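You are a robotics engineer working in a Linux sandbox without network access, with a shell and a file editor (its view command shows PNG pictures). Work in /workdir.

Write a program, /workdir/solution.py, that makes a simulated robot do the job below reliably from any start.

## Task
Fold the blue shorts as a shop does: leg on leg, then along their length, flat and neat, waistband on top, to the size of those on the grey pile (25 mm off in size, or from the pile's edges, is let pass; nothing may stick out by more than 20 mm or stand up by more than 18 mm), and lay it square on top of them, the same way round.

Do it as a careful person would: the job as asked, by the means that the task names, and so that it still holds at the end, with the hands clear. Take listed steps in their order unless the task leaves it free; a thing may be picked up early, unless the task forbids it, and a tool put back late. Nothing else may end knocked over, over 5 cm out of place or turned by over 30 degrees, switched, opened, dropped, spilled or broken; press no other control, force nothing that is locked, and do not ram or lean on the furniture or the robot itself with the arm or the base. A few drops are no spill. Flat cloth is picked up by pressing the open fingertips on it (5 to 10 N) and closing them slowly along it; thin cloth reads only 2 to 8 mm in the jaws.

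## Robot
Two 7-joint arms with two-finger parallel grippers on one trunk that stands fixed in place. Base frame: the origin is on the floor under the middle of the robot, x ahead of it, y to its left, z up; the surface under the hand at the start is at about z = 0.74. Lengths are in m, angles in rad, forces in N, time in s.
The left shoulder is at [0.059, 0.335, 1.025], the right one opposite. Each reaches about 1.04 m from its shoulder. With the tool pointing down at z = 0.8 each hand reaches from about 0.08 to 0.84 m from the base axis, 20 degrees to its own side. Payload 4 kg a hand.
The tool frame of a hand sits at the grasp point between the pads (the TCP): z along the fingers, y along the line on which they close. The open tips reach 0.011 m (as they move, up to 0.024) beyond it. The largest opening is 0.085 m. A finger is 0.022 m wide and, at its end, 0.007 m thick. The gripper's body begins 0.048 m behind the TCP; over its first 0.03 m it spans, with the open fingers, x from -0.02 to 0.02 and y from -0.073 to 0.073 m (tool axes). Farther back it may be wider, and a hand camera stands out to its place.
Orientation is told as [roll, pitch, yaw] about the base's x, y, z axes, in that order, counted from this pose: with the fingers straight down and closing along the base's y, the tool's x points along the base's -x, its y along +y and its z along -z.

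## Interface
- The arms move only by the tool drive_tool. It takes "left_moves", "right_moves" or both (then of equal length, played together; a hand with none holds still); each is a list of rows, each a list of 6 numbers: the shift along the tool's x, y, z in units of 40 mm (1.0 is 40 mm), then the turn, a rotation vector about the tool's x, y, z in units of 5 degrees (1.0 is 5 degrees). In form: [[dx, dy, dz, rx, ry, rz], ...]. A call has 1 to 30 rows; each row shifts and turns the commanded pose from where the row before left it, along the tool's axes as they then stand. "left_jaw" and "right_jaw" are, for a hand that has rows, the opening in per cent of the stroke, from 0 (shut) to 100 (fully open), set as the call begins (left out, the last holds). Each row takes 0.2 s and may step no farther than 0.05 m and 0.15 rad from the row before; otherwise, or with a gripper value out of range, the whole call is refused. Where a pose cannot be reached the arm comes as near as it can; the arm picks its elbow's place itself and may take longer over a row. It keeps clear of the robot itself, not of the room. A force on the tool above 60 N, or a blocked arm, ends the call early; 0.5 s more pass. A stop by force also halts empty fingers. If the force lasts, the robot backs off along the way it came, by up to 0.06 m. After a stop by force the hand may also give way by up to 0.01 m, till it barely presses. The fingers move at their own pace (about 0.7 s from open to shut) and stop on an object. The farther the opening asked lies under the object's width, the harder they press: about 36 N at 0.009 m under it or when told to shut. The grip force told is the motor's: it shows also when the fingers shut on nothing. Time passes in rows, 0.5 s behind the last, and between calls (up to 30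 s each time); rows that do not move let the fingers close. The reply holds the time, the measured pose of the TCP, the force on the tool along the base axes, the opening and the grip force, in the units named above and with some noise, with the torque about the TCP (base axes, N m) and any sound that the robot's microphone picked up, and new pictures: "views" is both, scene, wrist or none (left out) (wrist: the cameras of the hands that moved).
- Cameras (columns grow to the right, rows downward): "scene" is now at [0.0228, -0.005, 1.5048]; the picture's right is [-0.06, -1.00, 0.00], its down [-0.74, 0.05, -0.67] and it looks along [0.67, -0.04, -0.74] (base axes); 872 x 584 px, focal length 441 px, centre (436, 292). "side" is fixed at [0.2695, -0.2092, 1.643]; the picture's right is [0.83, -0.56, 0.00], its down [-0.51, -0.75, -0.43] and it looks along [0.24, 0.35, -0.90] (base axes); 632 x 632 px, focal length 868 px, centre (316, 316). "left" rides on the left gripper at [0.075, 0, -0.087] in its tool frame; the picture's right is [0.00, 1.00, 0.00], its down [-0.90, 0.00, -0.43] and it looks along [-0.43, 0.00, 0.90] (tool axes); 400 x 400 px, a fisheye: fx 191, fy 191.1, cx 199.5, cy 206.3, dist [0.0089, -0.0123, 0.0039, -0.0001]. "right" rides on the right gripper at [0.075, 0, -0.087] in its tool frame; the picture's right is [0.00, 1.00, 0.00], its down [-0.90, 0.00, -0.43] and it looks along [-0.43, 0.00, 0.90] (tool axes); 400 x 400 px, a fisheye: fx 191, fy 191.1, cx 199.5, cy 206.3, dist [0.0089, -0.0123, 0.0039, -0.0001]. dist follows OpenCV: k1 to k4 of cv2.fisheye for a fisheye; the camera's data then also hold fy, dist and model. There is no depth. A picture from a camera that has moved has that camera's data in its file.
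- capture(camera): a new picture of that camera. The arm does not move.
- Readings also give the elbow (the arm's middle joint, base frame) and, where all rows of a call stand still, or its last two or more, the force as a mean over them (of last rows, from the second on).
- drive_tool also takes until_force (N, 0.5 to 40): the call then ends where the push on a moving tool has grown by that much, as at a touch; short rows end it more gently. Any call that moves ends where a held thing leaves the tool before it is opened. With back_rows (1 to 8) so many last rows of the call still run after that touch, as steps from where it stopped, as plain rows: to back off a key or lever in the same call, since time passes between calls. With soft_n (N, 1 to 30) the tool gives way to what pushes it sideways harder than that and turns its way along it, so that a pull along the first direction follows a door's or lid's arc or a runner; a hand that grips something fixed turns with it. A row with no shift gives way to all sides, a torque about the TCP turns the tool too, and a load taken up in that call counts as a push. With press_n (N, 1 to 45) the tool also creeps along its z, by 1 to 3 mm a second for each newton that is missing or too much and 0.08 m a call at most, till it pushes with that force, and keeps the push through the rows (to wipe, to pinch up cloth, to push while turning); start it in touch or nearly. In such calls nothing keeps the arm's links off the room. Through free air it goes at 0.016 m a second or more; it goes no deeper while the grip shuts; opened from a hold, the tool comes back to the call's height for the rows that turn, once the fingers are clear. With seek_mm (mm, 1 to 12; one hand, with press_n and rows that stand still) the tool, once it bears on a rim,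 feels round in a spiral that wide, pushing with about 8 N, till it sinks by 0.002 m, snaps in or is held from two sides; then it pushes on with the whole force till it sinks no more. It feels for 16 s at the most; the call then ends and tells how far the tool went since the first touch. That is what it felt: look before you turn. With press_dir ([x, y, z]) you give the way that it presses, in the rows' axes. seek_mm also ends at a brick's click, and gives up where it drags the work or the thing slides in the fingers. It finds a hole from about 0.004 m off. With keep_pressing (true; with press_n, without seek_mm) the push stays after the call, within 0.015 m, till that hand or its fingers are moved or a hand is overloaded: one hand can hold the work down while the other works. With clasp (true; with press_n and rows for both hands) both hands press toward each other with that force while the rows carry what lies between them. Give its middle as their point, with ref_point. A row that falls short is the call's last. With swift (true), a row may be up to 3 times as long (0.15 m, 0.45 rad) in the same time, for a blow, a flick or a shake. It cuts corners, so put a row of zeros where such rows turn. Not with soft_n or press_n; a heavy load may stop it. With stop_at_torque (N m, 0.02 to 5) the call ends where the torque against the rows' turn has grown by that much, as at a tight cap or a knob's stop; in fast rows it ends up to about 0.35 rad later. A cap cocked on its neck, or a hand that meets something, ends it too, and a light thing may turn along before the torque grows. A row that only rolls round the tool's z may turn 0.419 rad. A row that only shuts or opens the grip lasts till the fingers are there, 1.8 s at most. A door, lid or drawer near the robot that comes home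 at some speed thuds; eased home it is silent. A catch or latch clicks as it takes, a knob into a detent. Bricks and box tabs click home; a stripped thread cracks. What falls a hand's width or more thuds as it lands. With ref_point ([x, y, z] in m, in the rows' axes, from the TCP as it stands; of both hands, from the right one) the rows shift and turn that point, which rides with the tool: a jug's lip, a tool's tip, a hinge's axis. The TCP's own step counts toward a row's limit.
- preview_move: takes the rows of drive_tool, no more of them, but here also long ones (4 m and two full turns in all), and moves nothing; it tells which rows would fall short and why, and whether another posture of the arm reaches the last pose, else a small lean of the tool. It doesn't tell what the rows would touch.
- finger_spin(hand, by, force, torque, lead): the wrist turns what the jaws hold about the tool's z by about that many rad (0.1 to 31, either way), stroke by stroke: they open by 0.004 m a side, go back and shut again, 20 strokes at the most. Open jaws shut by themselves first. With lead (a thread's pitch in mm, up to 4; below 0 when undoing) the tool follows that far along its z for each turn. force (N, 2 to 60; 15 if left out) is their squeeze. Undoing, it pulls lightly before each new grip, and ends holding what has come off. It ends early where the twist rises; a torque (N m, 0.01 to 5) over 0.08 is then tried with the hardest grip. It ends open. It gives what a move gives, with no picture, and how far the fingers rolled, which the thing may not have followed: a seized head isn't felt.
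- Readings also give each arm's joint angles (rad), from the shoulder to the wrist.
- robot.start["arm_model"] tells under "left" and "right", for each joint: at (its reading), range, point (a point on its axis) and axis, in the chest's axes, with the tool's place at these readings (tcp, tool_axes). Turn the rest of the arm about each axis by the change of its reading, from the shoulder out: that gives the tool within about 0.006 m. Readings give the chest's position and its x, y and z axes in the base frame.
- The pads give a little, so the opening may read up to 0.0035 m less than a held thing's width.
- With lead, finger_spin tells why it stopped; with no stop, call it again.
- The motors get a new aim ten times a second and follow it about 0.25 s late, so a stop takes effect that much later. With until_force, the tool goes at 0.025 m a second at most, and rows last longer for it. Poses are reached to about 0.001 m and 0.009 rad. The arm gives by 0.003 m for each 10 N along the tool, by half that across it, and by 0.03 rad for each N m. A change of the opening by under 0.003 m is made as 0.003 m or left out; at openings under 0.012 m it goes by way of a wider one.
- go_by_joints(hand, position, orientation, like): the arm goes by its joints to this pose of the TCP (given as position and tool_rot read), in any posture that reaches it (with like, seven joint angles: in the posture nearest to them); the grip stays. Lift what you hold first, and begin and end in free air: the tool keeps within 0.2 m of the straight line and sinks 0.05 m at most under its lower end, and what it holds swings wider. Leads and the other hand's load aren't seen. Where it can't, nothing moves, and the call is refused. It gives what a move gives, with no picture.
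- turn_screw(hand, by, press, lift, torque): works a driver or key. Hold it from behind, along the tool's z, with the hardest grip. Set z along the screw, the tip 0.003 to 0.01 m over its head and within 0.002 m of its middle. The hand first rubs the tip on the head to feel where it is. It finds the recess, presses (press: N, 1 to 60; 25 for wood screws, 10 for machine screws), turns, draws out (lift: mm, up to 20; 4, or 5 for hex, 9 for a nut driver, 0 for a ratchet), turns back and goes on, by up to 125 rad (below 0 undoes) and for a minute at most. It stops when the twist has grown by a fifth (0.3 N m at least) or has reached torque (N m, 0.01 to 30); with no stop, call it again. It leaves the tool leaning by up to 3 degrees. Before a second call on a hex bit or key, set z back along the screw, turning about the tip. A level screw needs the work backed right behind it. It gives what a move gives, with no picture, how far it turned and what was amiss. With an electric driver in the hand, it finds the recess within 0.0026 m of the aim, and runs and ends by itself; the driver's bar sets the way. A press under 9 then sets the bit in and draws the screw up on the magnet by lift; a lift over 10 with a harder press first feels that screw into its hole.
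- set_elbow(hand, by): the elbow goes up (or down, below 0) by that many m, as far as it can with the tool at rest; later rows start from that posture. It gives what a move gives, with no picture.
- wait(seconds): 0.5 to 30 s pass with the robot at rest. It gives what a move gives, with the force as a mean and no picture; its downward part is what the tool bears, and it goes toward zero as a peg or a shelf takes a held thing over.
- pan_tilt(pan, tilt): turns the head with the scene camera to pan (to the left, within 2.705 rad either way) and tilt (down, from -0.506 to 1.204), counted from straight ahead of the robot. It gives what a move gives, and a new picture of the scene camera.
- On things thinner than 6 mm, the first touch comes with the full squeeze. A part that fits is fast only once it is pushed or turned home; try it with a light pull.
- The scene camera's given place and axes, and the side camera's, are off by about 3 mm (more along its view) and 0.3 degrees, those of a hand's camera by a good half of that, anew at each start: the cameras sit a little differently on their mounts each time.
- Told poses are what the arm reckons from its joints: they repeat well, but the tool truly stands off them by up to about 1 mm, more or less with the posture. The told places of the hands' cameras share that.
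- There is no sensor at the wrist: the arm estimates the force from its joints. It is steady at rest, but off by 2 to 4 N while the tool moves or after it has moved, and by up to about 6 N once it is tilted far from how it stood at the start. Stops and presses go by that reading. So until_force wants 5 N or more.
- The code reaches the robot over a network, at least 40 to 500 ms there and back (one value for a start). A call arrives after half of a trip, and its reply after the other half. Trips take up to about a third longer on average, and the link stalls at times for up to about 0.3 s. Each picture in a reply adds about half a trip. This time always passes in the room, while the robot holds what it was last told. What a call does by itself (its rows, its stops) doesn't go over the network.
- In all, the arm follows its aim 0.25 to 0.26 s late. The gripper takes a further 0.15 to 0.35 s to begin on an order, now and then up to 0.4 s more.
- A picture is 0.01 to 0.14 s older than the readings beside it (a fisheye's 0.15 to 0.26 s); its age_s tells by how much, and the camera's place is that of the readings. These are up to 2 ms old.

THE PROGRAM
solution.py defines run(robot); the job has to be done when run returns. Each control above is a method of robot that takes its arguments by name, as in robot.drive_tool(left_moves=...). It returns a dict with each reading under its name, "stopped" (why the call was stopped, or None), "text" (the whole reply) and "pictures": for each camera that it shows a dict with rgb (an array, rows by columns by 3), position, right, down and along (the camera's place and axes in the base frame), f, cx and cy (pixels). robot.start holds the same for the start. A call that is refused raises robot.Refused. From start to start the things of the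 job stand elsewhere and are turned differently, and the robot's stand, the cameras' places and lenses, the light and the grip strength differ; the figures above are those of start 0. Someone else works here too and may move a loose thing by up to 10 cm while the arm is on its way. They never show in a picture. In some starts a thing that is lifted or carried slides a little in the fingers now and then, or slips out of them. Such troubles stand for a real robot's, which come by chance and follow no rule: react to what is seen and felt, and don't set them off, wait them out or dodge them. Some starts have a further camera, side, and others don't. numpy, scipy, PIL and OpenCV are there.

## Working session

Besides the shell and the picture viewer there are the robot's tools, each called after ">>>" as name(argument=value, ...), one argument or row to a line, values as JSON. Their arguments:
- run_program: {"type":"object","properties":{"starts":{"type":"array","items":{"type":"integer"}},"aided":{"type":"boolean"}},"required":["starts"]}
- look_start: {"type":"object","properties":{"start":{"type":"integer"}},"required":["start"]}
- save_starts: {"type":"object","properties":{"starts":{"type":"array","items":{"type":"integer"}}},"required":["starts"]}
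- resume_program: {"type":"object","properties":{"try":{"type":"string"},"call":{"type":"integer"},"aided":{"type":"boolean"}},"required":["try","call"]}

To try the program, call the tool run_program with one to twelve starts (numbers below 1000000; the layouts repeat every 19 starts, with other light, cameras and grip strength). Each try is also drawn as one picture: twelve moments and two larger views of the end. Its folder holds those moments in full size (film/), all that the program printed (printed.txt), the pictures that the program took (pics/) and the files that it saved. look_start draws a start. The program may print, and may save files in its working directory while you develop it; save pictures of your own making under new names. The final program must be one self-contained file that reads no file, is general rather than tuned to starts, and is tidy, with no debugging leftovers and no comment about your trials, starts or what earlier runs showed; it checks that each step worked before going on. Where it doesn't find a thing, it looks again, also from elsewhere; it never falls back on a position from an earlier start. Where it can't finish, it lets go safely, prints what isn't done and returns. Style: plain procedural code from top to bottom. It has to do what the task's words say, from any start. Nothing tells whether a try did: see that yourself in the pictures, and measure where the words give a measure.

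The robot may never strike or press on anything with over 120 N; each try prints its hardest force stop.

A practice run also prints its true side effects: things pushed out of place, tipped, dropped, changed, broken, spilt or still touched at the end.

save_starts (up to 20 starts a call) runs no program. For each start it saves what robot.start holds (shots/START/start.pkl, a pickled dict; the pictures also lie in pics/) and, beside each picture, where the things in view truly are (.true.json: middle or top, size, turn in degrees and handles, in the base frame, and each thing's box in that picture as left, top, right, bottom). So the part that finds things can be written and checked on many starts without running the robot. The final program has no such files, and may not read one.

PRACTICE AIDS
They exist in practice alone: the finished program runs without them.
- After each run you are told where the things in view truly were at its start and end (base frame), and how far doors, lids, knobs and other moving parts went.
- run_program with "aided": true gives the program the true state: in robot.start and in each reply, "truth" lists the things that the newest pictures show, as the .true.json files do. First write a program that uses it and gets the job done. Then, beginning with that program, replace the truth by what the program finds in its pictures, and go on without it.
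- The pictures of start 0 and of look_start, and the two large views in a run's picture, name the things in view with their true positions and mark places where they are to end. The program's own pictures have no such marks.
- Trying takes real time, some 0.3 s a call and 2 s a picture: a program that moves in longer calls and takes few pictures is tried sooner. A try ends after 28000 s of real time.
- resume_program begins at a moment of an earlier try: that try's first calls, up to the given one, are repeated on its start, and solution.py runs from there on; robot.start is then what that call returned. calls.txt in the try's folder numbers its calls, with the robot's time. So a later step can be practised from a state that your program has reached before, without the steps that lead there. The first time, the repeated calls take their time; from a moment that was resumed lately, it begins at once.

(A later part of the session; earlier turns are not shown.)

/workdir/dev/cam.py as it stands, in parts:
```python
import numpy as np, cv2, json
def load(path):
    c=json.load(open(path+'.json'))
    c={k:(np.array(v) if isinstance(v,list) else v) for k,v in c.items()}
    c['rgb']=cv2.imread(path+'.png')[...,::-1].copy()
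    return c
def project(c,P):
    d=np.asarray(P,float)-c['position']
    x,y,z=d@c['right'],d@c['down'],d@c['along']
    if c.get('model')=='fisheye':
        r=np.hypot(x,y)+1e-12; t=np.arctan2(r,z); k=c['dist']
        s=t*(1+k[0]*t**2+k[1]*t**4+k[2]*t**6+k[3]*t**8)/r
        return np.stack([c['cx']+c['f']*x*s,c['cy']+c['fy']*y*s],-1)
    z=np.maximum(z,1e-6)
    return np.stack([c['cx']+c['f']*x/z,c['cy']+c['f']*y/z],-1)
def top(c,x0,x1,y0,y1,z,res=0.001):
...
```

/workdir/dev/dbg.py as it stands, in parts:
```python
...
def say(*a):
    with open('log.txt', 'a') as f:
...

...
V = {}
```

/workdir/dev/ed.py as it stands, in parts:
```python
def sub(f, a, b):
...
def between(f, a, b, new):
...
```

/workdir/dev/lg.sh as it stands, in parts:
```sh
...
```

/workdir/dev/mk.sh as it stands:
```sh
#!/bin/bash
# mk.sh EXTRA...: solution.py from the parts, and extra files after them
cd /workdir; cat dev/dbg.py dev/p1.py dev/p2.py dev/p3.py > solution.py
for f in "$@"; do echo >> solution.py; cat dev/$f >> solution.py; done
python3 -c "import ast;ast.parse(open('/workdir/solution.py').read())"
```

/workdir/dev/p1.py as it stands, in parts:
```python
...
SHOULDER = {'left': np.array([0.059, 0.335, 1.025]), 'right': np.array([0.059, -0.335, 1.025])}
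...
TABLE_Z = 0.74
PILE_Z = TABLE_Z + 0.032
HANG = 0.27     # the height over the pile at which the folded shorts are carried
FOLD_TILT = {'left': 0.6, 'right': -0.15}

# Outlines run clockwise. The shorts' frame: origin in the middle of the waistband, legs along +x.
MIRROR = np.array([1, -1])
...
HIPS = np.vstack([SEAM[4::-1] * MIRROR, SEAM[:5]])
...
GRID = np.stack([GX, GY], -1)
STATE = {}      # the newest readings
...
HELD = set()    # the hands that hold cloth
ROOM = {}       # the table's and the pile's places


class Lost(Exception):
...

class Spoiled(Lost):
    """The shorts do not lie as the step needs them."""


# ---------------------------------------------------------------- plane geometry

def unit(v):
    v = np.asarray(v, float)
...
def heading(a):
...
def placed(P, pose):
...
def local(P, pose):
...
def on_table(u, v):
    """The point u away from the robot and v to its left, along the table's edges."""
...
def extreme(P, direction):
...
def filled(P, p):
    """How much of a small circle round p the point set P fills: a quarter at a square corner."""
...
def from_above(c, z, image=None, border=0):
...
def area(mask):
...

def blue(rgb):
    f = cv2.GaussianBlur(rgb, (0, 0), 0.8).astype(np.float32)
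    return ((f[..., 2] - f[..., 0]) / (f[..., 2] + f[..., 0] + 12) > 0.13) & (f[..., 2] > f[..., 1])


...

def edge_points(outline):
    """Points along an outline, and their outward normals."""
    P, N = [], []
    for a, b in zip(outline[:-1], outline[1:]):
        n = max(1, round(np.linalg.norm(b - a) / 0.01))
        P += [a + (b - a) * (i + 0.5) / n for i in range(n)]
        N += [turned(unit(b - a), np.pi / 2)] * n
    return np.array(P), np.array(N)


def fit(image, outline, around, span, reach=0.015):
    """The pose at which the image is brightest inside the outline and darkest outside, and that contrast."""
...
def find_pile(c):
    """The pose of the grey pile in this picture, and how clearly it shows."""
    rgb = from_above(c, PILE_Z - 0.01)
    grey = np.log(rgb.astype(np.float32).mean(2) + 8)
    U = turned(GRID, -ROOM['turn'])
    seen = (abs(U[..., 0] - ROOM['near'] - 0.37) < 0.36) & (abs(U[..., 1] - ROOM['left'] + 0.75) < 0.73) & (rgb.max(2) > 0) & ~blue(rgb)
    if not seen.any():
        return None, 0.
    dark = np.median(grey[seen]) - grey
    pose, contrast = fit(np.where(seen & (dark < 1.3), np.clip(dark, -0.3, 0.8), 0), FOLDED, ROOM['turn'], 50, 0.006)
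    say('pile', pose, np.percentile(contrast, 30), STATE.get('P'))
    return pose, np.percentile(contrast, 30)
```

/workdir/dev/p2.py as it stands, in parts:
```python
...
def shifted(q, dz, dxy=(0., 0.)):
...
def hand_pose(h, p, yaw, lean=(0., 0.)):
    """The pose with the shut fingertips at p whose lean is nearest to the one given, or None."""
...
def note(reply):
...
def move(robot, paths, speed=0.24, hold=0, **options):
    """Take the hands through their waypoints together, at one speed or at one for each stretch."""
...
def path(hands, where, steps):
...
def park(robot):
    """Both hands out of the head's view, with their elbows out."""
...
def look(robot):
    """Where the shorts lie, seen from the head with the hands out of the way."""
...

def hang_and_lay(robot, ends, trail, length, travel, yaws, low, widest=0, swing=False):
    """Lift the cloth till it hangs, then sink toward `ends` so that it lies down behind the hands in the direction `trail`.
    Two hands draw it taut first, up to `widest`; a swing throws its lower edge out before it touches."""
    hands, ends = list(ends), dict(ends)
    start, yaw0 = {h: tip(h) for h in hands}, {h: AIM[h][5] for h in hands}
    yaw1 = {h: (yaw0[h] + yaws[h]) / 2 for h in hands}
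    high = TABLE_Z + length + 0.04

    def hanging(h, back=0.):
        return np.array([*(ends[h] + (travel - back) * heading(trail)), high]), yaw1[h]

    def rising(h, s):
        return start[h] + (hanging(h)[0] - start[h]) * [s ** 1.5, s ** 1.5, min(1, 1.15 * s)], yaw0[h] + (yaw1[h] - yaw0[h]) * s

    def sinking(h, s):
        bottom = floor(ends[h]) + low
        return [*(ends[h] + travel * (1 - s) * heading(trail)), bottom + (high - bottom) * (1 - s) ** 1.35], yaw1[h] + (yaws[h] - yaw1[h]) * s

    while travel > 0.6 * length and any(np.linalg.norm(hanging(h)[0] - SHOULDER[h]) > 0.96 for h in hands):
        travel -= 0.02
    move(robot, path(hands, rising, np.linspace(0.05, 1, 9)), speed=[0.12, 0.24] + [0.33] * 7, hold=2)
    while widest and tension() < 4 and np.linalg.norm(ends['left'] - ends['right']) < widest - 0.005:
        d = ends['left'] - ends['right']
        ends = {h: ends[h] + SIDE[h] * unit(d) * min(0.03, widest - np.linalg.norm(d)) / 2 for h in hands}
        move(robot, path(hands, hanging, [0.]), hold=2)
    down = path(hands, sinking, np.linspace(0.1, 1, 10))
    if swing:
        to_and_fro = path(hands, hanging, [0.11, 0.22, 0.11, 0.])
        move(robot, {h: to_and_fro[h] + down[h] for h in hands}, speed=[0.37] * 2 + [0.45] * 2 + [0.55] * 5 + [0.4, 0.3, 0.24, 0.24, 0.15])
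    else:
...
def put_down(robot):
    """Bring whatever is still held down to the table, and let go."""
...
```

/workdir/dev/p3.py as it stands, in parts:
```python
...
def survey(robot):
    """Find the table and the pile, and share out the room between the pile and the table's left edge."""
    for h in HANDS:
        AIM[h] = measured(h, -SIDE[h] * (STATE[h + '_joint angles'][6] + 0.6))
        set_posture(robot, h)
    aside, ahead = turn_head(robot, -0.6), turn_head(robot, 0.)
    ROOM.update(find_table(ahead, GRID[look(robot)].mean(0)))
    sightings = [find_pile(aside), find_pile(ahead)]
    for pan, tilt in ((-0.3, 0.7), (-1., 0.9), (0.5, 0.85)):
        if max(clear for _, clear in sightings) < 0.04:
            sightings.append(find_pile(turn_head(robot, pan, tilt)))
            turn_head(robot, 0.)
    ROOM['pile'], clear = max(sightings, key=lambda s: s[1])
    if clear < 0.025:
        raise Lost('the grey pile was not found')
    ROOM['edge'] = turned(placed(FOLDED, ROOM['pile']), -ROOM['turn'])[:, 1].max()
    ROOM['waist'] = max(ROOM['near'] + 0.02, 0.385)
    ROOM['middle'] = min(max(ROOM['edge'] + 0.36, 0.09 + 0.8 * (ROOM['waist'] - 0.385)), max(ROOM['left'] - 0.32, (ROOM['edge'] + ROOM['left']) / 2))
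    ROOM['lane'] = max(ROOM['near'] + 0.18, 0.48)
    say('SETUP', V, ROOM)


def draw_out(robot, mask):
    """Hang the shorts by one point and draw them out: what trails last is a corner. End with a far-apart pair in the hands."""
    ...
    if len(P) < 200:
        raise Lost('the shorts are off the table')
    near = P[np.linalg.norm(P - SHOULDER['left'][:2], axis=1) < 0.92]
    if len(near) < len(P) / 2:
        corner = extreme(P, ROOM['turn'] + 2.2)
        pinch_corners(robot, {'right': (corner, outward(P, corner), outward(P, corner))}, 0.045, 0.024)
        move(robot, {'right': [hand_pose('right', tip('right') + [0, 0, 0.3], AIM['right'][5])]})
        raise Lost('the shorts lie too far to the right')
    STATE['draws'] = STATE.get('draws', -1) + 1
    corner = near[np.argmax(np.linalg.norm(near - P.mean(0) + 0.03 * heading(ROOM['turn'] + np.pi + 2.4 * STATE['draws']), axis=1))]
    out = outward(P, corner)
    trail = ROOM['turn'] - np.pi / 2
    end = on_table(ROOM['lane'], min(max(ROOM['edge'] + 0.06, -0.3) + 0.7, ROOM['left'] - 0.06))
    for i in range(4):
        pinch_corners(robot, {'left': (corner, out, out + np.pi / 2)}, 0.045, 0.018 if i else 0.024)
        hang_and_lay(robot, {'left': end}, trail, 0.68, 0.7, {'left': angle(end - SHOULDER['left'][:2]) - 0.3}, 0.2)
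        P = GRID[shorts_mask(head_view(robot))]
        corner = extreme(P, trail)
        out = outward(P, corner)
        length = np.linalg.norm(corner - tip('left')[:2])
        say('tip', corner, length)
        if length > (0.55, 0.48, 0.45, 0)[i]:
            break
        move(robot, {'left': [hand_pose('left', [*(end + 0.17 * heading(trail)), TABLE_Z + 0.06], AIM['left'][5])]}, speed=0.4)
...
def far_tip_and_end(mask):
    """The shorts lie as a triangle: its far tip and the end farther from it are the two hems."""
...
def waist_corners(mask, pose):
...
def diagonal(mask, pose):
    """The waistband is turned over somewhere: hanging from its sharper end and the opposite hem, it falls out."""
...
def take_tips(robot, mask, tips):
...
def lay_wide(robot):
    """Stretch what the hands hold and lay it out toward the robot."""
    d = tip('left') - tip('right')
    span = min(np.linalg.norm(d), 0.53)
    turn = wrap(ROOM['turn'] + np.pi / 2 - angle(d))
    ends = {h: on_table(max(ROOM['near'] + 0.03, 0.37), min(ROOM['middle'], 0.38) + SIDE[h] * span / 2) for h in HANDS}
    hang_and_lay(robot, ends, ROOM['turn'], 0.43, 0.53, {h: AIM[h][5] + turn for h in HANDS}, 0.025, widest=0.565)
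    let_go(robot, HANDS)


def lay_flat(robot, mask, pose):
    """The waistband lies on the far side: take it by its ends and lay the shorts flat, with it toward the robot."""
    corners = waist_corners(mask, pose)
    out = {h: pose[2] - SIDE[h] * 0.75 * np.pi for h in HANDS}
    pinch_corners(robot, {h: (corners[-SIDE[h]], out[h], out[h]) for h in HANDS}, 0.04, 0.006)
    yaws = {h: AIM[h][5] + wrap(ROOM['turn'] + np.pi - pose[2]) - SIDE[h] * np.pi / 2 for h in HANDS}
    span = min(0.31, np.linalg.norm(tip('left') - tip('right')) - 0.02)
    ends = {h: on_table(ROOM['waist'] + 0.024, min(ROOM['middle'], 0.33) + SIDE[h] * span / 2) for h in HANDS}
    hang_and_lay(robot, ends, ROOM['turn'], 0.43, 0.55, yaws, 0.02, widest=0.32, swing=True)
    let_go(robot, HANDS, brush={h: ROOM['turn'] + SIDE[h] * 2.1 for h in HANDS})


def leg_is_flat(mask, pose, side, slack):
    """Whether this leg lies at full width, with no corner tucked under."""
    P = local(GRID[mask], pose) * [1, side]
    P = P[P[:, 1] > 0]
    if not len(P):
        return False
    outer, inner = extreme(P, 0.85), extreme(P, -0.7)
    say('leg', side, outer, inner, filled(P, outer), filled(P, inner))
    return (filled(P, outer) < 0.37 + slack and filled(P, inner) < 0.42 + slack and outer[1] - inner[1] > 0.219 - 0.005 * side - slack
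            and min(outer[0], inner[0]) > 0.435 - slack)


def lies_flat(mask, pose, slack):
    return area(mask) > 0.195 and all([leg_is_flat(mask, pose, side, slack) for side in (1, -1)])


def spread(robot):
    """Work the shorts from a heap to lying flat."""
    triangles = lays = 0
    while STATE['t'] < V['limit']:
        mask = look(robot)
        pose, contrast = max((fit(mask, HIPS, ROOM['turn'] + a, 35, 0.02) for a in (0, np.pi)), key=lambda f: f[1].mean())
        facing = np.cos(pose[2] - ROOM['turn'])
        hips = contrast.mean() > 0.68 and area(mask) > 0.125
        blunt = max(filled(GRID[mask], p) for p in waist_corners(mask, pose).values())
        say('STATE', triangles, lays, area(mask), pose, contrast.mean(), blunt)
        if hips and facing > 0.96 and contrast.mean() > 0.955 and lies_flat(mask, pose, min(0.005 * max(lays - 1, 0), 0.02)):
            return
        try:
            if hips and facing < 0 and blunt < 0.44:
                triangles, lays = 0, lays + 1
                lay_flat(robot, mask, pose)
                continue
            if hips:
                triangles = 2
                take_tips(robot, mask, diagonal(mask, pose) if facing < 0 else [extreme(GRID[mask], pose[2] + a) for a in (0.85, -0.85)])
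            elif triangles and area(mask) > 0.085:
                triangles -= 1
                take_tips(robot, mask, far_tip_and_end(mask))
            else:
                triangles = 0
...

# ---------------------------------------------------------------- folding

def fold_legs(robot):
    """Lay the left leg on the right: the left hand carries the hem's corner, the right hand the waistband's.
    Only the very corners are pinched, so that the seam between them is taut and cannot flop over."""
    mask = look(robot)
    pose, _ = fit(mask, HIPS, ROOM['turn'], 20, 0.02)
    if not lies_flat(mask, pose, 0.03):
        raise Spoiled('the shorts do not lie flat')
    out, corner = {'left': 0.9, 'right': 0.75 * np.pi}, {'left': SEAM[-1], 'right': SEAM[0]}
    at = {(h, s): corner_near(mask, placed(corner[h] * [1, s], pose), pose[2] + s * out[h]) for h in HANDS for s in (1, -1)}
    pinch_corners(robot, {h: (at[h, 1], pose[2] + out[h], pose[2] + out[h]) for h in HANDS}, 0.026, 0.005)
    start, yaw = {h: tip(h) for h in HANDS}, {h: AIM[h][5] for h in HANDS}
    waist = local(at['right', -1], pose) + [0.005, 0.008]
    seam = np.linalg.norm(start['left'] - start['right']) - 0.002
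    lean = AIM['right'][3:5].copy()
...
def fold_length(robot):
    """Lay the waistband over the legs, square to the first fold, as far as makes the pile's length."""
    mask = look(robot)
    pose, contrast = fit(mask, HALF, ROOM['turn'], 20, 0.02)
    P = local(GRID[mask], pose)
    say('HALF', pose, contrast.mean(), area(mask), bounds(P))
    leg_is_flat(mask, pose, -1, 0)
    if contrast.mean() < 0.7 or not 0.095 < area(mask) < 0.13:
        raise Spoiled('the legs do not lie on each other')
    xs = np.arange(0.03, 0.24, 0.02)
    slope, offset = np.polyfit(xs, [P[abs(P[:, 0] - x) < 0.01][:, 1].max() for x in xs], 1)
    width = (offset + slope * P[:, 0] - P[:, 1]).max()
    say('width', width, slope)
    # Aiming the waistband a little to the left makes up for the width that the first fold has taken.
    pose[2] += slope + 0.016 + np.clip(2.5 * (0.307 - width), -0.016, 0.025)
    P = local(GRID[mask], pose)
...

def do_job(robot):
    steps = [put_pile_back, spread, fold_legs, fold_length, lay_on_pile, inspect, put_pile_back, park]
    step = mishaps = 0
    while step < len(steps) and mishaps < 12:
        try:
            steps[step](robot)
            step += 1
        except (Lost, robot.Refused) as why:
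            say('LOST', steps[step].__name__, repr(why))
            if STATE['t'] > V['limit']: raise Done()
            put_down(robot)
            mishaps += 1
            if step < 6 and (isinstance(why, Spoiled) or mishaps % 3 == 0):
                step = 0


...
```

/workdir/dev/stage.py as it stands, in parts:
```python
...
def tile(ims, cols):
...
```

```bash
cd /workdir; TAGS='STATE' dev/lg.sh 024_19 024_26 024_32 027_41 027_50 027_54 | cut -c1-120
```

```text
== 024_19
[5| 18.5|  28] STATE 0 0 0.048 [0.636, -0.064, 2.382] 0.403 0.449
[44|107.7| 860] STATE 0 0 0.078 [0.479, -0.124, 0.686] 0.511 0.517
[73|177.8|1413] STATE 2 0 0.168 [0.723, 0.177, 3.37] 0.966 0.42
[85|206.0|1633] STATE 2 0 0.131 [0.359, 0.051, -0.047] 0.462 0.522
[97|235.1|1843] STATE 1 0 0.139 [0.669, 0.17, 3.413] 0.891 0.419
[110|265.4|2016] STATE 0 0 0.124 [0.351, 0.043, 0.0] 0.457 0.532
== 024_26
[5| 18.3|  24] STATE 0 0 0.048 [0.657, -0.056, 2.495] 0.4 0.45
[34| 83.0| 684] STATE 2 0 0.156 [0.757, 0.172, 3.362] 0.723 0.357
[47|113.0| 859] STATE 2 0 0.137 [0.682, 0.18, 3.316] 0.477 0.515
[59|138.8|1041] STATE 1 0 0.166 [0.772, 0.105, 3.145] 0.999 0.323
[70|161.6|1193] STATE 0 1 0.209 [0.404, 0.098, 0.04] 0.998 0.323
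[81|187.3|1365] STATE 0 2 0.199 [0.407, 0.093, 0.0] 0.803 0.334
[94|217.3|1571] STATE 2 0 0.129 [0.377, -0.05, -0.157] 0.511 0.547
[106|244.2|1766] STATE 1 0 0.151 [0.723, 0.116, 3.156] 0.881 0.329
== 024_32
[5| 18.9|  24] STATE 0 0 0.049 [0.562, 0.141, 0.602] 0.373 0.401
[34| 87.6| 691] STATE 2 0 0.179 [0.815, 0.369, 3.104] 0.865 0.503
[46|116.4| 879] STATE 2 0 0.137 [0.558, 0.561, 3.749] 0.451 0.521
[58|147.2|1091] STATE 1 0 0.152 [0.751, 0.407, 3.218] 0.777 0.363
[70|174.0|1263] STATE 2 0 0.125 [0.367, 0.446, 0.124] 0.452 0.546
[84|208.7|1513] STATE 1 0 0.09 [0.377, 0.532, 0.247] 0.46 0.57
[97|237.3|1716] STATE 0 0 0.107 [0.322, 0.566, 0.171] 0.475 0.47
== 027_41
[6| 18.6|  36] STATE 0 0 0.05 [0.406, -0.28, -0.339] 0.401 0.385
[45|102.8| 756] STATE 2 0 0.176 [0.815, 0.03, 3.158] 0.957 0.408
[57|128.1| 918] STATE 0 1 0.215 [0.396, 0.043, -0.046] 0.897 0.472
[70|155.2|1152] STATE 2 1 0.167 [0.738, 0.006, 3.138] 0.963 0.455
[83|182.6|1371] STATE 2 1 0.139 [0.667, 0.094, 3.262] 0.471 0.529
[95|207.3|1554] STATE 1 1 0.092 [0.658, 0.09, 3.256] 0.51 0.434
[107|235.1|1814] STATE 0 1 0.119 [0.384, 0.135, 0.267] 0.449 0.588
[136|301.7|2407] STATE 2 1 0.164 [0.671, 0.2, 3.584] 0.88 0.464
[148|325.4|2538] STATE 2 1 0.137 [0.597, 0.186, 3.636] 0.507 0.516
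== 027_50
[6| 18.8|  35] STATE 0 0 0.05 [0.535, -0.308, -0.261] 0.395 0.387
[25| 61.2| 369] STATE 0 0 0.071 [0.384, 0.049, 0.351] 0.425 0.377
[54|127.5| 884] STATE 2 0 0.124 [0.441, -0.035, -0.416] 0.45 1.002
[66|154.1|1124] STATE 1 0 0.146 [0.765, 0.061, 3.253] 0.658 0.348
[78|180.8|1319] STATE 0 0 0.123 [0.397, -0.046, -0.102] 0.462 0.542
[107|246.7|1882] STATE 2 0 0.131 [0.609, 0.029, 2.604] 0.487 0.563
[119|275.1|2130] STATE 1 0 0.169 [0.808, 0.097, 3.229] 0.995 0.284
[130|300.0|2286] STATE 0 1 0.212 [0.414, 0.065, 0.009] 0.999 0.355
[142|324.5|2424] STATE 2 1 0.162 [0.778, 0.076, 3.181] 0.999 0.319
== 027_54
[6| 18.8|  38] STATE 0 0 0.049 [0.47, -0.181, 0.871] 0.422 0.378
[45|104.5| 827] STATE 2 0 0.173 [0.775, 0.133, 3.214] 0.996 0.352
[56|130.8| 992] STATE 0 1 0.226 [0.385, 0.099, 0.059] 0.99 0.387
[73|161.6|1191] STATE 0 0 0.158 [0.374, 0.075, 0.14] 0.528 0.404
[92|202.4|1516] STATE 2 0 0.177 [0.77, 0.169, 3.302] 0.996 0.377
[102|226.4|1678] STATE 0 1 0.214 [0.404, 0.1, 0.083] 0.994 0.421
[115|253.1|1867] STATE 2 1 0.164 [0.739, 0.111, 3.135] 0.996 0.421
[126|278.6|2070] STATE 0 2 0.215 [0.389, 0.103, 0.059] 0.987 0.454
[140|312.1|2307] STATE 2 2 0.162 [0.731, 0.095, 3.108] 0.994 0.465
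```

```bash
cd /workdir; PX=400 COLS=4 HALF=0.36 python3 dev/pick.py 024_19:73:s:t 024_19:97:s:t 024_26:34:s:t 024_26:106:s:t 024_32:34:s:t 024_32:58:s:t 027_41:45:s:t 027_41:57:s:t 027_41:70:s:t 027_41:136:s:t 027_50:66:s:t 027_54:140:s:t
```

```text
(no output)
```

View /workdir/dev/v.png

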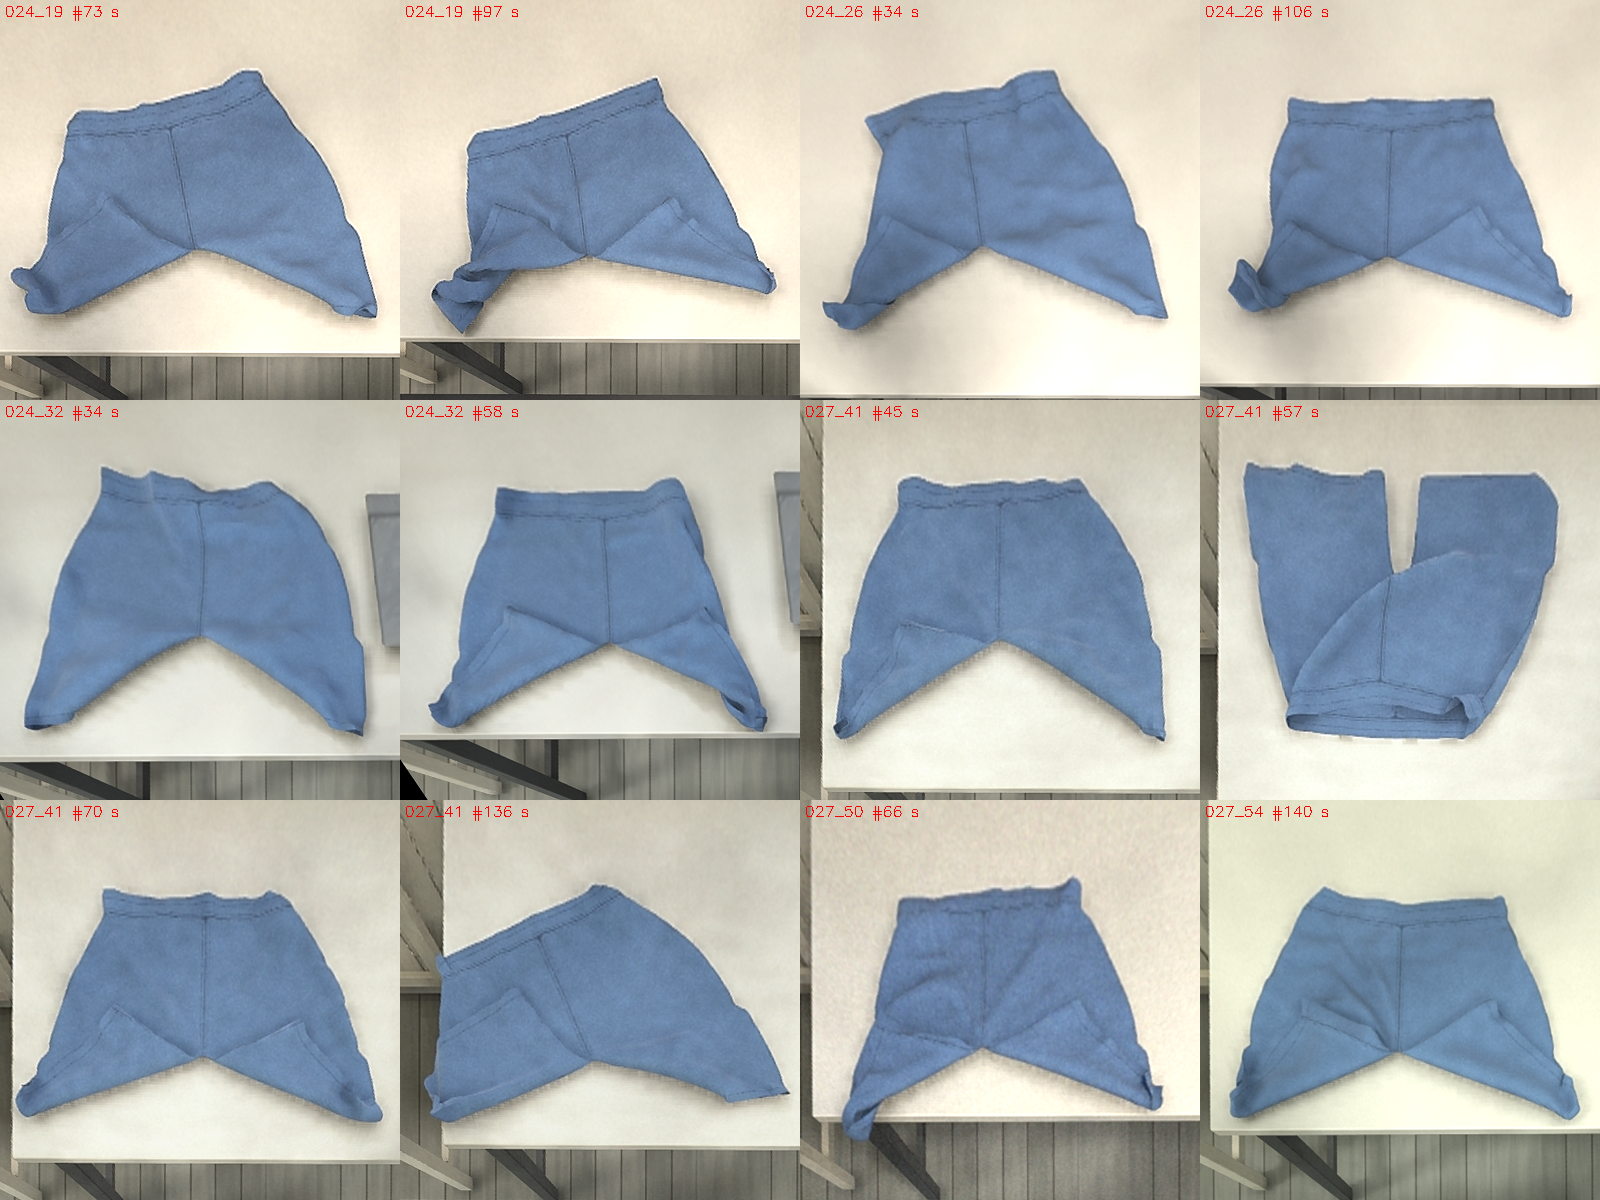

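```bash
cd /workdir/dev; for i in 1 2 3; do cp p$i.py old5_p$i.py; done; cat > e1.py <<'E'
from ed import *
between('p1.py','def blue(rgb):','def edge_points','''def blue(c, z):
    """Where the view from above is blue, once the brightest parts of the picture are taken for white."""
    pixels = c['rgb'].reshape(-1, 3)
    white = np.median(pixels[pixels[:, 1] >= np.percentile(pixels[:, 1], 85)], axis=0) + 1
    r, g, b = cv2.split(cv2.GaussianBlur(from_above(c, z), (0, 0), 0.8) * (white.mean() / white))
    return ((b - r) / (b + r + 12) > 0.165) & ((b - g) / (b + g + 12) > 0.06)


def shorts_mask(c, z=TABLE_Z + 0.006):
    """Where the shorts lie: the largest blue patch, and those that a finger in the view may have cut off from it."""
    m = cv2.morphologyEx(blue(c, z).astype(np.uint8), cv2.MORPH_OPEN, np.ones((3, 3), np.uint8))
    n, labels = cv2.connectedComponents(cv2.dilate(m, np.ones((31, 31), np.uint8)))
    return (m > 0) & (labels == np.argmax(np.bincount(labels[m > 0], minlength=n)))


''')
sub('p1.py',"& ~blue(rgb)","& ~blue(c, PILE_Z - 0.01)")
sub('p2.py',"- SHOULDER[h]) > 0.96 for h in hands)","- SHOULDER[h]) > 1.01 for h in hands)")
sub('p2.py',"speed=[0.12, 0.24] + [0.33] * 7, hold=2)","speed=[0.12, 0.24] + [0.33] * 7, hold=2)\n    say('HANG', high, travel)")
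E
cat ed.py; python3 e1.py; cd ..; dev/mk.sh; cat > dev/t_mask.py <<'E'
import sys,glob,importlib.util,numpy as np,cv2
sys.path.insert(0,'/workdir/dev')
from stage import load
def mod(parts):
    g={}; exec(''.join(open('/workdir/dev/'+p).read() for p in parts),g); return g
N=mod(['dbg.py','p1.py']); O=mod(['dbg.py','old5_p1.py'])
for d in sorted(glob.glob('runs/027_*')):
    fs=sorted(glob.glob(d+'/pics/*scene.png'))[1::2]+sorted(glob.glob(d+'/pics/*left.png'))[1::3]
    out=[]
    for f in fs:
        c=load(f[:-4]); a,b=N['area'](N['shorts_mask'](c)),N['area'](O['shorts_mask'](c)); out.append('%d%+d'%(a*1000,(a-b)*1000))
    print(d[5:],' '.join(out))
E
python3 dev/t_mask.py
```

```text
def sub(f, a, b):
    f = '/workdir/dev/' + f
    s = open(f).read(); assert s.count(a) == 1, (f, a, s.count(a)); open(f, 'w').write(s.replace(a, b))
def between(f, a, b, new):
    f = '/workdir/dev/' + f
    s = open(f).read(); assert s.count(a) == 1, (a, s.count(a)); i = s.index(a); j = s.index(b, i)
    open(f, 'w').write(s[:i] + new + s[j:])
027_start39 49+0 49+0 77+0 99+0 85+0 162-1 220-1 72+0 53+0 46+0 90+1 72+0
027_start41 49+0 49+0 80+0 111+0 214+0 138+0 118+0 94+0 136+0 56+0 96+1 92+0 30+0
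027_start43 51+0 52+0 51+0 111+0 163+0 165+0 223+0 67+0 56+0 64+1 100+0 67+0
027_start48 50+50 50+50 50+50 50+50
027_start49 49+0 49+0 75+0 100+2 121+1 105+1 220+1 111+0 75+0 56+1 80+13 85+1 73+1
027_start50 50+0 50+0 86+0 108+0 124+0 123+0 91+0 169+0 162+0 57+1 32+1 33+0 97+1
027_start51 49+0 49+0 81+0 69+0 123+0 215+0 215+0 217+0 54+1 44+0 64+6 84+2
027_start52 50+0 50+0 79+0 102+0 102+0 90+0 177+0 172+0 228+0 72+0 55+0 45+0 26+0 99+1 74+0
027_start53 47+0 47+0 81+0 74+0 167+0 225+0 69+0 50+0 29+1 112+3
027_start54 49+0 49+0 76+0 97+0 227+1 158+0 119+0 215+1 215+1 52+0 82+1 88+5 120+2
027_start55 48+0 49+0 72+0 183-1 161-1 158-1 150-1 54+0 67+2 86+5 80+2
027_start56 49+2 49+2 75+4 93+3 91+3 130+4 165+3 167+3 167+3 54+3 70+17 85+15 93+10
```

```bash
cd /workdir; cat > dev/t_mask2.py <<'E'
import sys,glob,numpy as np,cv2
sys.path.insert(0,'/workdir/dev')
from stage import load,tile
def mod(parts):
    g={}; exec(''.join(open('/workdir/dev/'+p).read() for p in parts),g); return g
N=mod(['dbg.py','p1.py']); O=mod(['dbg.py','old5_p1.py']); ims=[]
for d,ks in (('56',(1,2,3)),('49',(1,)),('51',(2,)),('55',(2,))):
    fs=sorted(glob.glob('runs/027_start%s/pics/*left.png'%d))[1::3]
    for k in ks:
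        c=load(fs[k][:-4]); a,b=N['shorts_mask'](c),O['shorts_mask'](c); im=N['from_above'](c,.746).copy()
        im[a&~b]=(255,0,0); im[b&~a]=(0,255,0); i,j=np.nonzero(a); i,j=int(np.clip(i.mean(),220,430)),int(np.clip(j.mean(),220,800))
        ims.append(im[i-220:i+220,j-220:j+220])
cv2.imwrite('dev/v.png',tile(ims,3)[...,::-1])
E
python3 dev/t_mask2.py
```

```text
(no output)
```

View /workdir/dev/v.png

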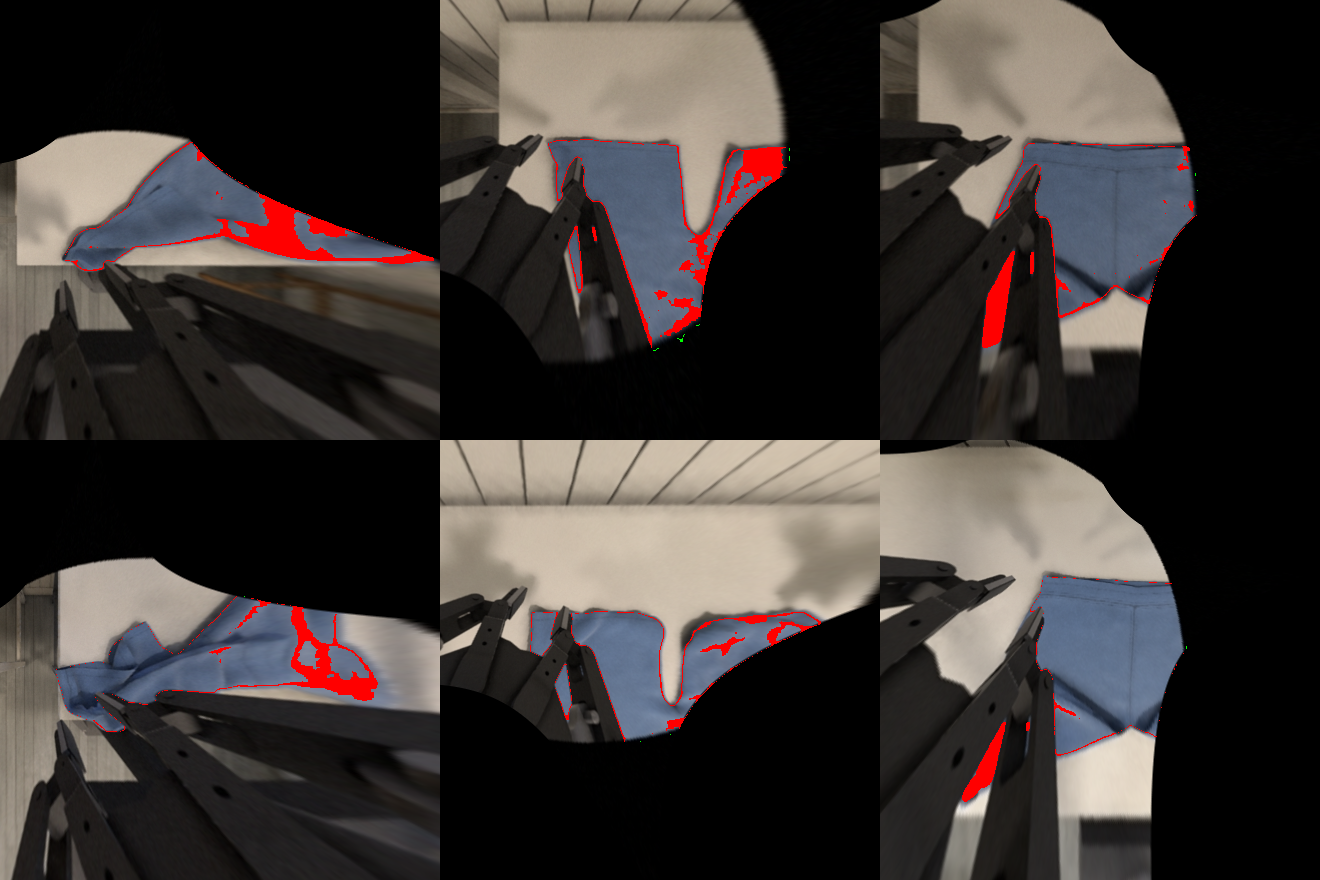

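```bash
cd /workdir/dev; cat > e2.py <<'E'
from ed import *
sub('p1.py',"FOLD_TILT = {'left': 0.6, 'right': -0.15}\n","FOLD_TILT = {'left': 0.6, 'right': -0.15}\nTIME_LIMIT = 1300\n")
sub('p1.py','''class Spoiled(Lost):
    """The shorts do not lie as the step needs them."""
''','''class Spoiled(Lost):
    """The shorts do not lie as the step needs them."""


class Hopeless(Lost):
    """Trying again would not help."""
''')
sub('p2.py',"high = TABLE_Z + length + 0.04","high = TABLE_Z + height")
sub('p2.py',"def hang_and_lay(robot, ends, trail, length, travel,","def hang_and_lay(robot, ends, trail, height, travel,")
sub('p2.py',"while travel > 0.6 * length and","while travel > 0.55 * height and")
sub('p2.py',"speed=[0.12, 0.24] + [0.33] * 7, hold=2)\n","speed=[0.12, 0.24] + [0.33] * 7, hold=2, **V.get('hangview', {}))\n")
sub('p3.py',"trail, 0.68, 0.7,","trail, 0.72, 0.7,")
sub('p3.py',"ROOM['turn'], 0.43, 0.53,","ROOM['turn'], 0.5, 0.55,")
sub('p3.py',"ROOM['turn'], 0.43, 0.55, yaws","ROOM['turn'], 0.52, 0.57, yaws")
sub('p3.py',"    say('SETUP', V, ROOM)\n","""    say('SETUP', V, ROOM)
    if np.linalg.norm(on_table(ROOM['waist'] + 0.45, ROOM['middle'] - 0.3) - SHOULDER['left'][:2]) > 1.08:
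        raise Hopeless('both hands do not reach enough of the table')
""")
between('p3.py','def leg_is_flat','# ---------------------------------------------------------------- folding','''def leg_is_flat(mask, pose, side, slack):
    """Whether this leg lies at full width, with no corner tucked under. The left one is picked up by its corner, and must be the neater."""
    P = local(GRID[mask], pose) * [1, side]
    P = P[P[:, 1] > 0]
    if not len(P):
        return False
    outer, inner = extreme(P, 0.85), extreme(P, -0.7)
    say('leg', side, outer, inner, filled(P, outer), filled(P, inner))
    return (filled(P, outer) < 0.425 - 0.02 * side + 1.5 * slack and filled(P, inner) < 0.44 + 1.5 * slack
            and outer[1] - inner[1] > 0.215 - 0.7 * slack and min(outer[0], inner[0]) > 0.43 + 0.005 * side - slack)


def lies_flat(mask, pose, slack):
    return area(mask) > 0.2 and all([leg_is_flat(mask, pose, side, slack) for side in (1, -1)])


def spread(robot):
    """Work the shorts from a heap to lying flat. Each time they have to be laid again, a little more is let pass."""
    stretched = False
    while STATE['t'] < TIME_LIMIT:
        mask = look(robot)
        pose, contrast = max((fit(mask, HIPS, ROOM['turn'] + a, 35, 0.02) for a in (0, np.pi)), key=lambda f: f[1].mean())
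        facing = np.cos(pose[2] - ROOM['turn'])
        hips = contrast.mean() > max(0.6, 1.2 - 4 * area(mask))
        blunt = max(filled(GRID[mask], p) for p in waist_corners(mask, pose).values())
        slack = np.clip(0.006 * (COUNT['lays'] - 1), 0, 0.035)
        say('STATE', int(stretched), COUNT['lays'], area(mask), pose, contrast.mean(), blunt)
        if facing > 0.96 and contrast.mean() > 0.955 and blunt < 0.43 + 2 * slack and lies_flat(mask, pose, slack):
            return
        triangle, stretched = stretched and not hips and area(mask) > 0.118, False
        try:
            if hips and facing < 0 and (blunt < 0.44 or COUNT['diagonals'] > COUNT['lays']):
                lay_flat(robot, mask, pose)
                COUNT['lays'] += 1
                continue
            if hips and facing < 0:
                COUNT['diagonals'] = COUNT['lays'] + 1
                take_tips(robot, mask, diagonal(mask, pose))
            elif hips:
                take_tips(robot, mask, [extreme(GRID[mask], pose[2] + a) for a in (0.85, -0.85)])
            elif triangle:
                take_tips(robot, mask, far_tip_and_end(mask))
            else:
                draw_out(robot, mask)
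            lay_wide(robot)
            stretched = not triangle
        except (Lost, robot.Refused) as why:
            say('LOST', str(why))
            put_down(robot)
    raise Hopeless('the shorts would not lie flat')


''')
sub('p1.py',"ROOM = {}       # the table's and the pile's places\n","ROOM = {}       # the table's and the pile's places\nCOUNT = {'draws': 0, 'diagonals': 0, 'lays': 0}\n")
sub('p3.py',"    STATE['draws'] = STATE.get('draws', -1) + 1\n","")
sub('p3.py',"2.4 * STATE['draws']), axis=1))]\n","2.4 * COUNT['draws']), axis=1))]\n    COUNT['draws'] += 1\n")
sub('p3.py',"if not lies_flat(mask, pose, 0.03):","if not lies_flat(mask, pose, 0.04):")
sub('p3.py',"not 0.095 < area(mask) < 0.13:","not 0.109 - 0.001 * COUNT['lays'] < area(mask) < 0.13:")
s=open('p3.py').read(); i=s.index('def do_job')
open('p3.py','w').write(s[:i]+'''def attempt(step, robot):
    """Run a step; gives what went wrong in it, or None."""
    try:
        step(robot)
    except (Lost, robot.Refused) as why:
        say('LOST', step.__name__, repr(why))
        return why


def run(robot):
    note(robot.start)
    steps = [survey, put_pile_back, spread, fold_legs, fold_length, lay_on_pile, inspect, put_pile_back, park]
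    done = mishaps = 0
    while done < len(steps):
        why = attempt(steps[done], robot)
        if why is None:
            done += 1
            continue
        attempt(put_down, robot)
        mishaps += 1
        if isinstance(why, Hopeless) or mishaps > 14 or STATE['t'] > TIME_LIMIT:
            attempt(put_pile_back, robot)
            attempt(park, robot)
            print('Not done:', ', '.join(s.__name__.replace('_', ' ') for s in steps[done:-1]), '-', why)
            say('END')
            return
        if 1 < done < 7 and (isinstance(why, Spoiled) or mishaps % 3 == 0):
            done = 1
    print('The shorts lie folded on the pile.')
''')
E
python3 e2.py; cat > lim.py <<'E'
# ---- practice only
TIME_LIMIT = 400
V['hangview'] = {'views': 'scene'}
def side_views(robot):
    pile = ROOM['pile']
    park(robot)
    Q = [hand_pose('left', [*placed([x, y], pile), z], pile[2], 1.45 * heading(pile[2] - np.pi / 2)) for x, y, z in ((-0.075, 0.36, 0.95), (-0.075, 0.3, 0.835), (-0.16, 0.3, 0.835))]
    say('SIDE', *Q)
    move(robot, {'left': Q[:2]}, speed=0.4, hold=1, views='wrist', left_jaw=100)
    move(robot, {'left': Q[2:]}, hold=1, views='wrist')
    move(robot, {'left': [shifted(Q[2], 0.15)]})
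    park(robot)
_inspect = inspect
def inspect(robot):
    try: _inspect(robot)
    finally: attempt(side_views, robot)
E
sed -i 's/def hang_and_lay(robot, ends, trail, length/def hang_and_lay(robot, ends, trail, length/' dry0.py; ./mk.sh dry0.py lim.py; timeout 560 python3 t_dry.py 2 9 10 13 17 3 14
```

```text
The shorts lie folded on the pile.
The shorts lie folded on the pile.
The shorts lie folded on the pile.
Not done: survey, put pile back, spread, fold legs, fold length, lay on pile, inspect, put pile back - both hands do not reach enough of the table
The shorts lie folded on the pile.
The shorts lie folded on the pile.
The shorts lie folded on the pile.
2 t=10 calls 8
    [5|  6.3|   0] LOST survey Hopeless('both hands do not reach enough of the table')
    [8|  9.5|   0] END
9 t=149 calls 80
       CLOSE 0.120 {'l': [0.82, 0.64, 0.85], 'r': [0.38, 0.5, 0.85]} ('Lupper4', 'Rhand1', [0.62, -0.3, -0.72], [0.44, 0.53, -0.72])
       CLOSE 0.120 {'l': [0.82, 0.64, 0.77], 'r': [0.38, 0.5, 0.77]} ('Lupper4', 'Rhand1', [0.62, -0.3, -0.72], [0.44, 0.53, -0.72])
       CLOSE 0.133 {'l': [0.82, 0.64, 0.77], 'r': [0.38, 0.5, 0.77]} ('Lupper3', 'Rfore11', [0.62, -0.3, -0.72], [0.44, 0.53, -0.72])
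       CLOSE 0.133 {'l': [0.82, 0.64, 0.77], 'r': [0.38, 0.5, 0.77]} ('Lupper3', 'Rfore11', [0.62, -0.3, -0.72], [0.44, 0.53, -0.72])
    [41| 72.8|   1] hem -0.305 0.018 [0.825, 0.037, 0.78, 0.391, -0.152, 0.474]
       CLOSE 0.110 {'l': [0.82, 0.04, 0.78], 'r': [0.39, 0.15, 0.78]} ('Lupper4', 'Rfore11', [0.41, 0.15, -0.9], [0.41, 0.53, -0.74])
    [53| 94.9|   1] drawn 0.0 0.028
    [60|111.2|   2] GOAL [0.598, -0.185, 0.192] 0.19
10 t=180 calls 91
    [41| 73.8|   1] hem -0.303 0.048 [0.923, -0.169, 0.797, 1.036, -0.605, 0.44]
    [53| 96.1|   1] drawn 0.0 0.023
       CLOSE 0.096 {'l': [0.98, 0.15, 0.86], 'r': [0.98, -0.04, 0.85]} ('Lcam0', 'Rcam0', [0.86, -0.32, -0.4], [0.9, 0.33, -0.29])
    [60|113.8|   2] PUSH [0.721, -0.601, -0.105] [0.698, -0.451, 0.405]
    [64|125.0|   2] GOAL [0.698, -0.451, 0.405] 0.19
    [90|178.6|   3] BACK [-0.0, -0.0] -0.003 0.995 0.074 [0.271, 0.306]
13 t=150 calls 80
       CLOSE 0.125 {'l': [0.83, 0.63, 0.85], 'r': [0.38, 0.5, 0.85]} ('Lupper4', 'Rhand1', [0.64, -0.32, -0.7], [0.45, 0.53, -0.72])
       CLOSE 0.125 {'l': [0.83, 0.64, 0.77], 'r': [0.38, 0.5, 0.77]} ('Lupper4', 'Rhand1', [0.64, -0.32, -0.7], [0.45, 0.53, -0.72])
    [41| 73.8|   1] hem -0.304 0.018 [0.825, 0.029, 0.78, 0.39, -0.156, 0.464]
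       CLOSE 0.112 {'l': [0.83, 0.03, 0.78], 'r': [0.39, 0.15, 0.78]} ('Lupper4', 'Rfore11', [0.42, 0.13, -0.9], [0.42, 0.53, -0.74])
    [53| 95.9|   2] drawn 0.0 0.018
    [60|112.4|   2] GOAL [0.653, -0.095, 0.105] 0.19
17 t=151 calls 80
       CLOSE 0.125 {'l': [0.83, 0.63, 0.85], 'r': [0.38, 0.5, 0.85]} ('Lupper4', 'Rhand1', [0.64, -0.32, -0.7], [0.45, 0.53, -0.72])
       CLOSE 0.125 {'l': [0.83, 0.64, 0.77], 'r': [0.38, 0.5, 0.77]} ('Lupper4', 'Rhand1', [0.64, -0.32, -0.7], [0.45, 0.53, -0.72])
    [41| 73.4|   1] hem -0.304 0.018 [0.825, 0.029, 0.78, 0.39, -0.156, 0.464]
       CLOSE 0.112 {'l': [0.83, 0.03, 0.78], 'r': [0.39, 0.15, 0.78]} ('Lupper4', 'Rfore11', [0.42, 0.13, -0.9], [0.42, 0.53, -0.74])
    [53| 95.5|   2] drawn 0.0 0.018
    [60|111.8|   2] GOAL [0.485, -0.107, -0.384] 0.19
3 t=180 calls 92
    [41| 71.8|   1] hem -0.304 0.032 [0.825, -0.26, 0.782, 0.838, -0.78, 0.671]
    [53| 93.9|   2] drawn 0.0 0.018
    [60|109.6|   2] PUSH [0.596, -0.747, -0.262] [0.586, -0.561, 0.368]
    [64|121.4|   2] GOAL [0.586, -0.561, 0.368] 0.19
    [91|178.4|   3] BACK [-0.0, 0.0] -0.001 0.996 0.075 [0.272, 0.306]
14 t=151 calls 80
    [41| 72.4|   1] hem -0.304 0.018 [0.866, -0.162, 0.772, 0.817, -0.504, 0.592]
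    [53| 94.7|   2] drawn 0.0 0.018
    [60|111.2|   2] GOAL [0.699, -0.47, 0.419] 0.19
```

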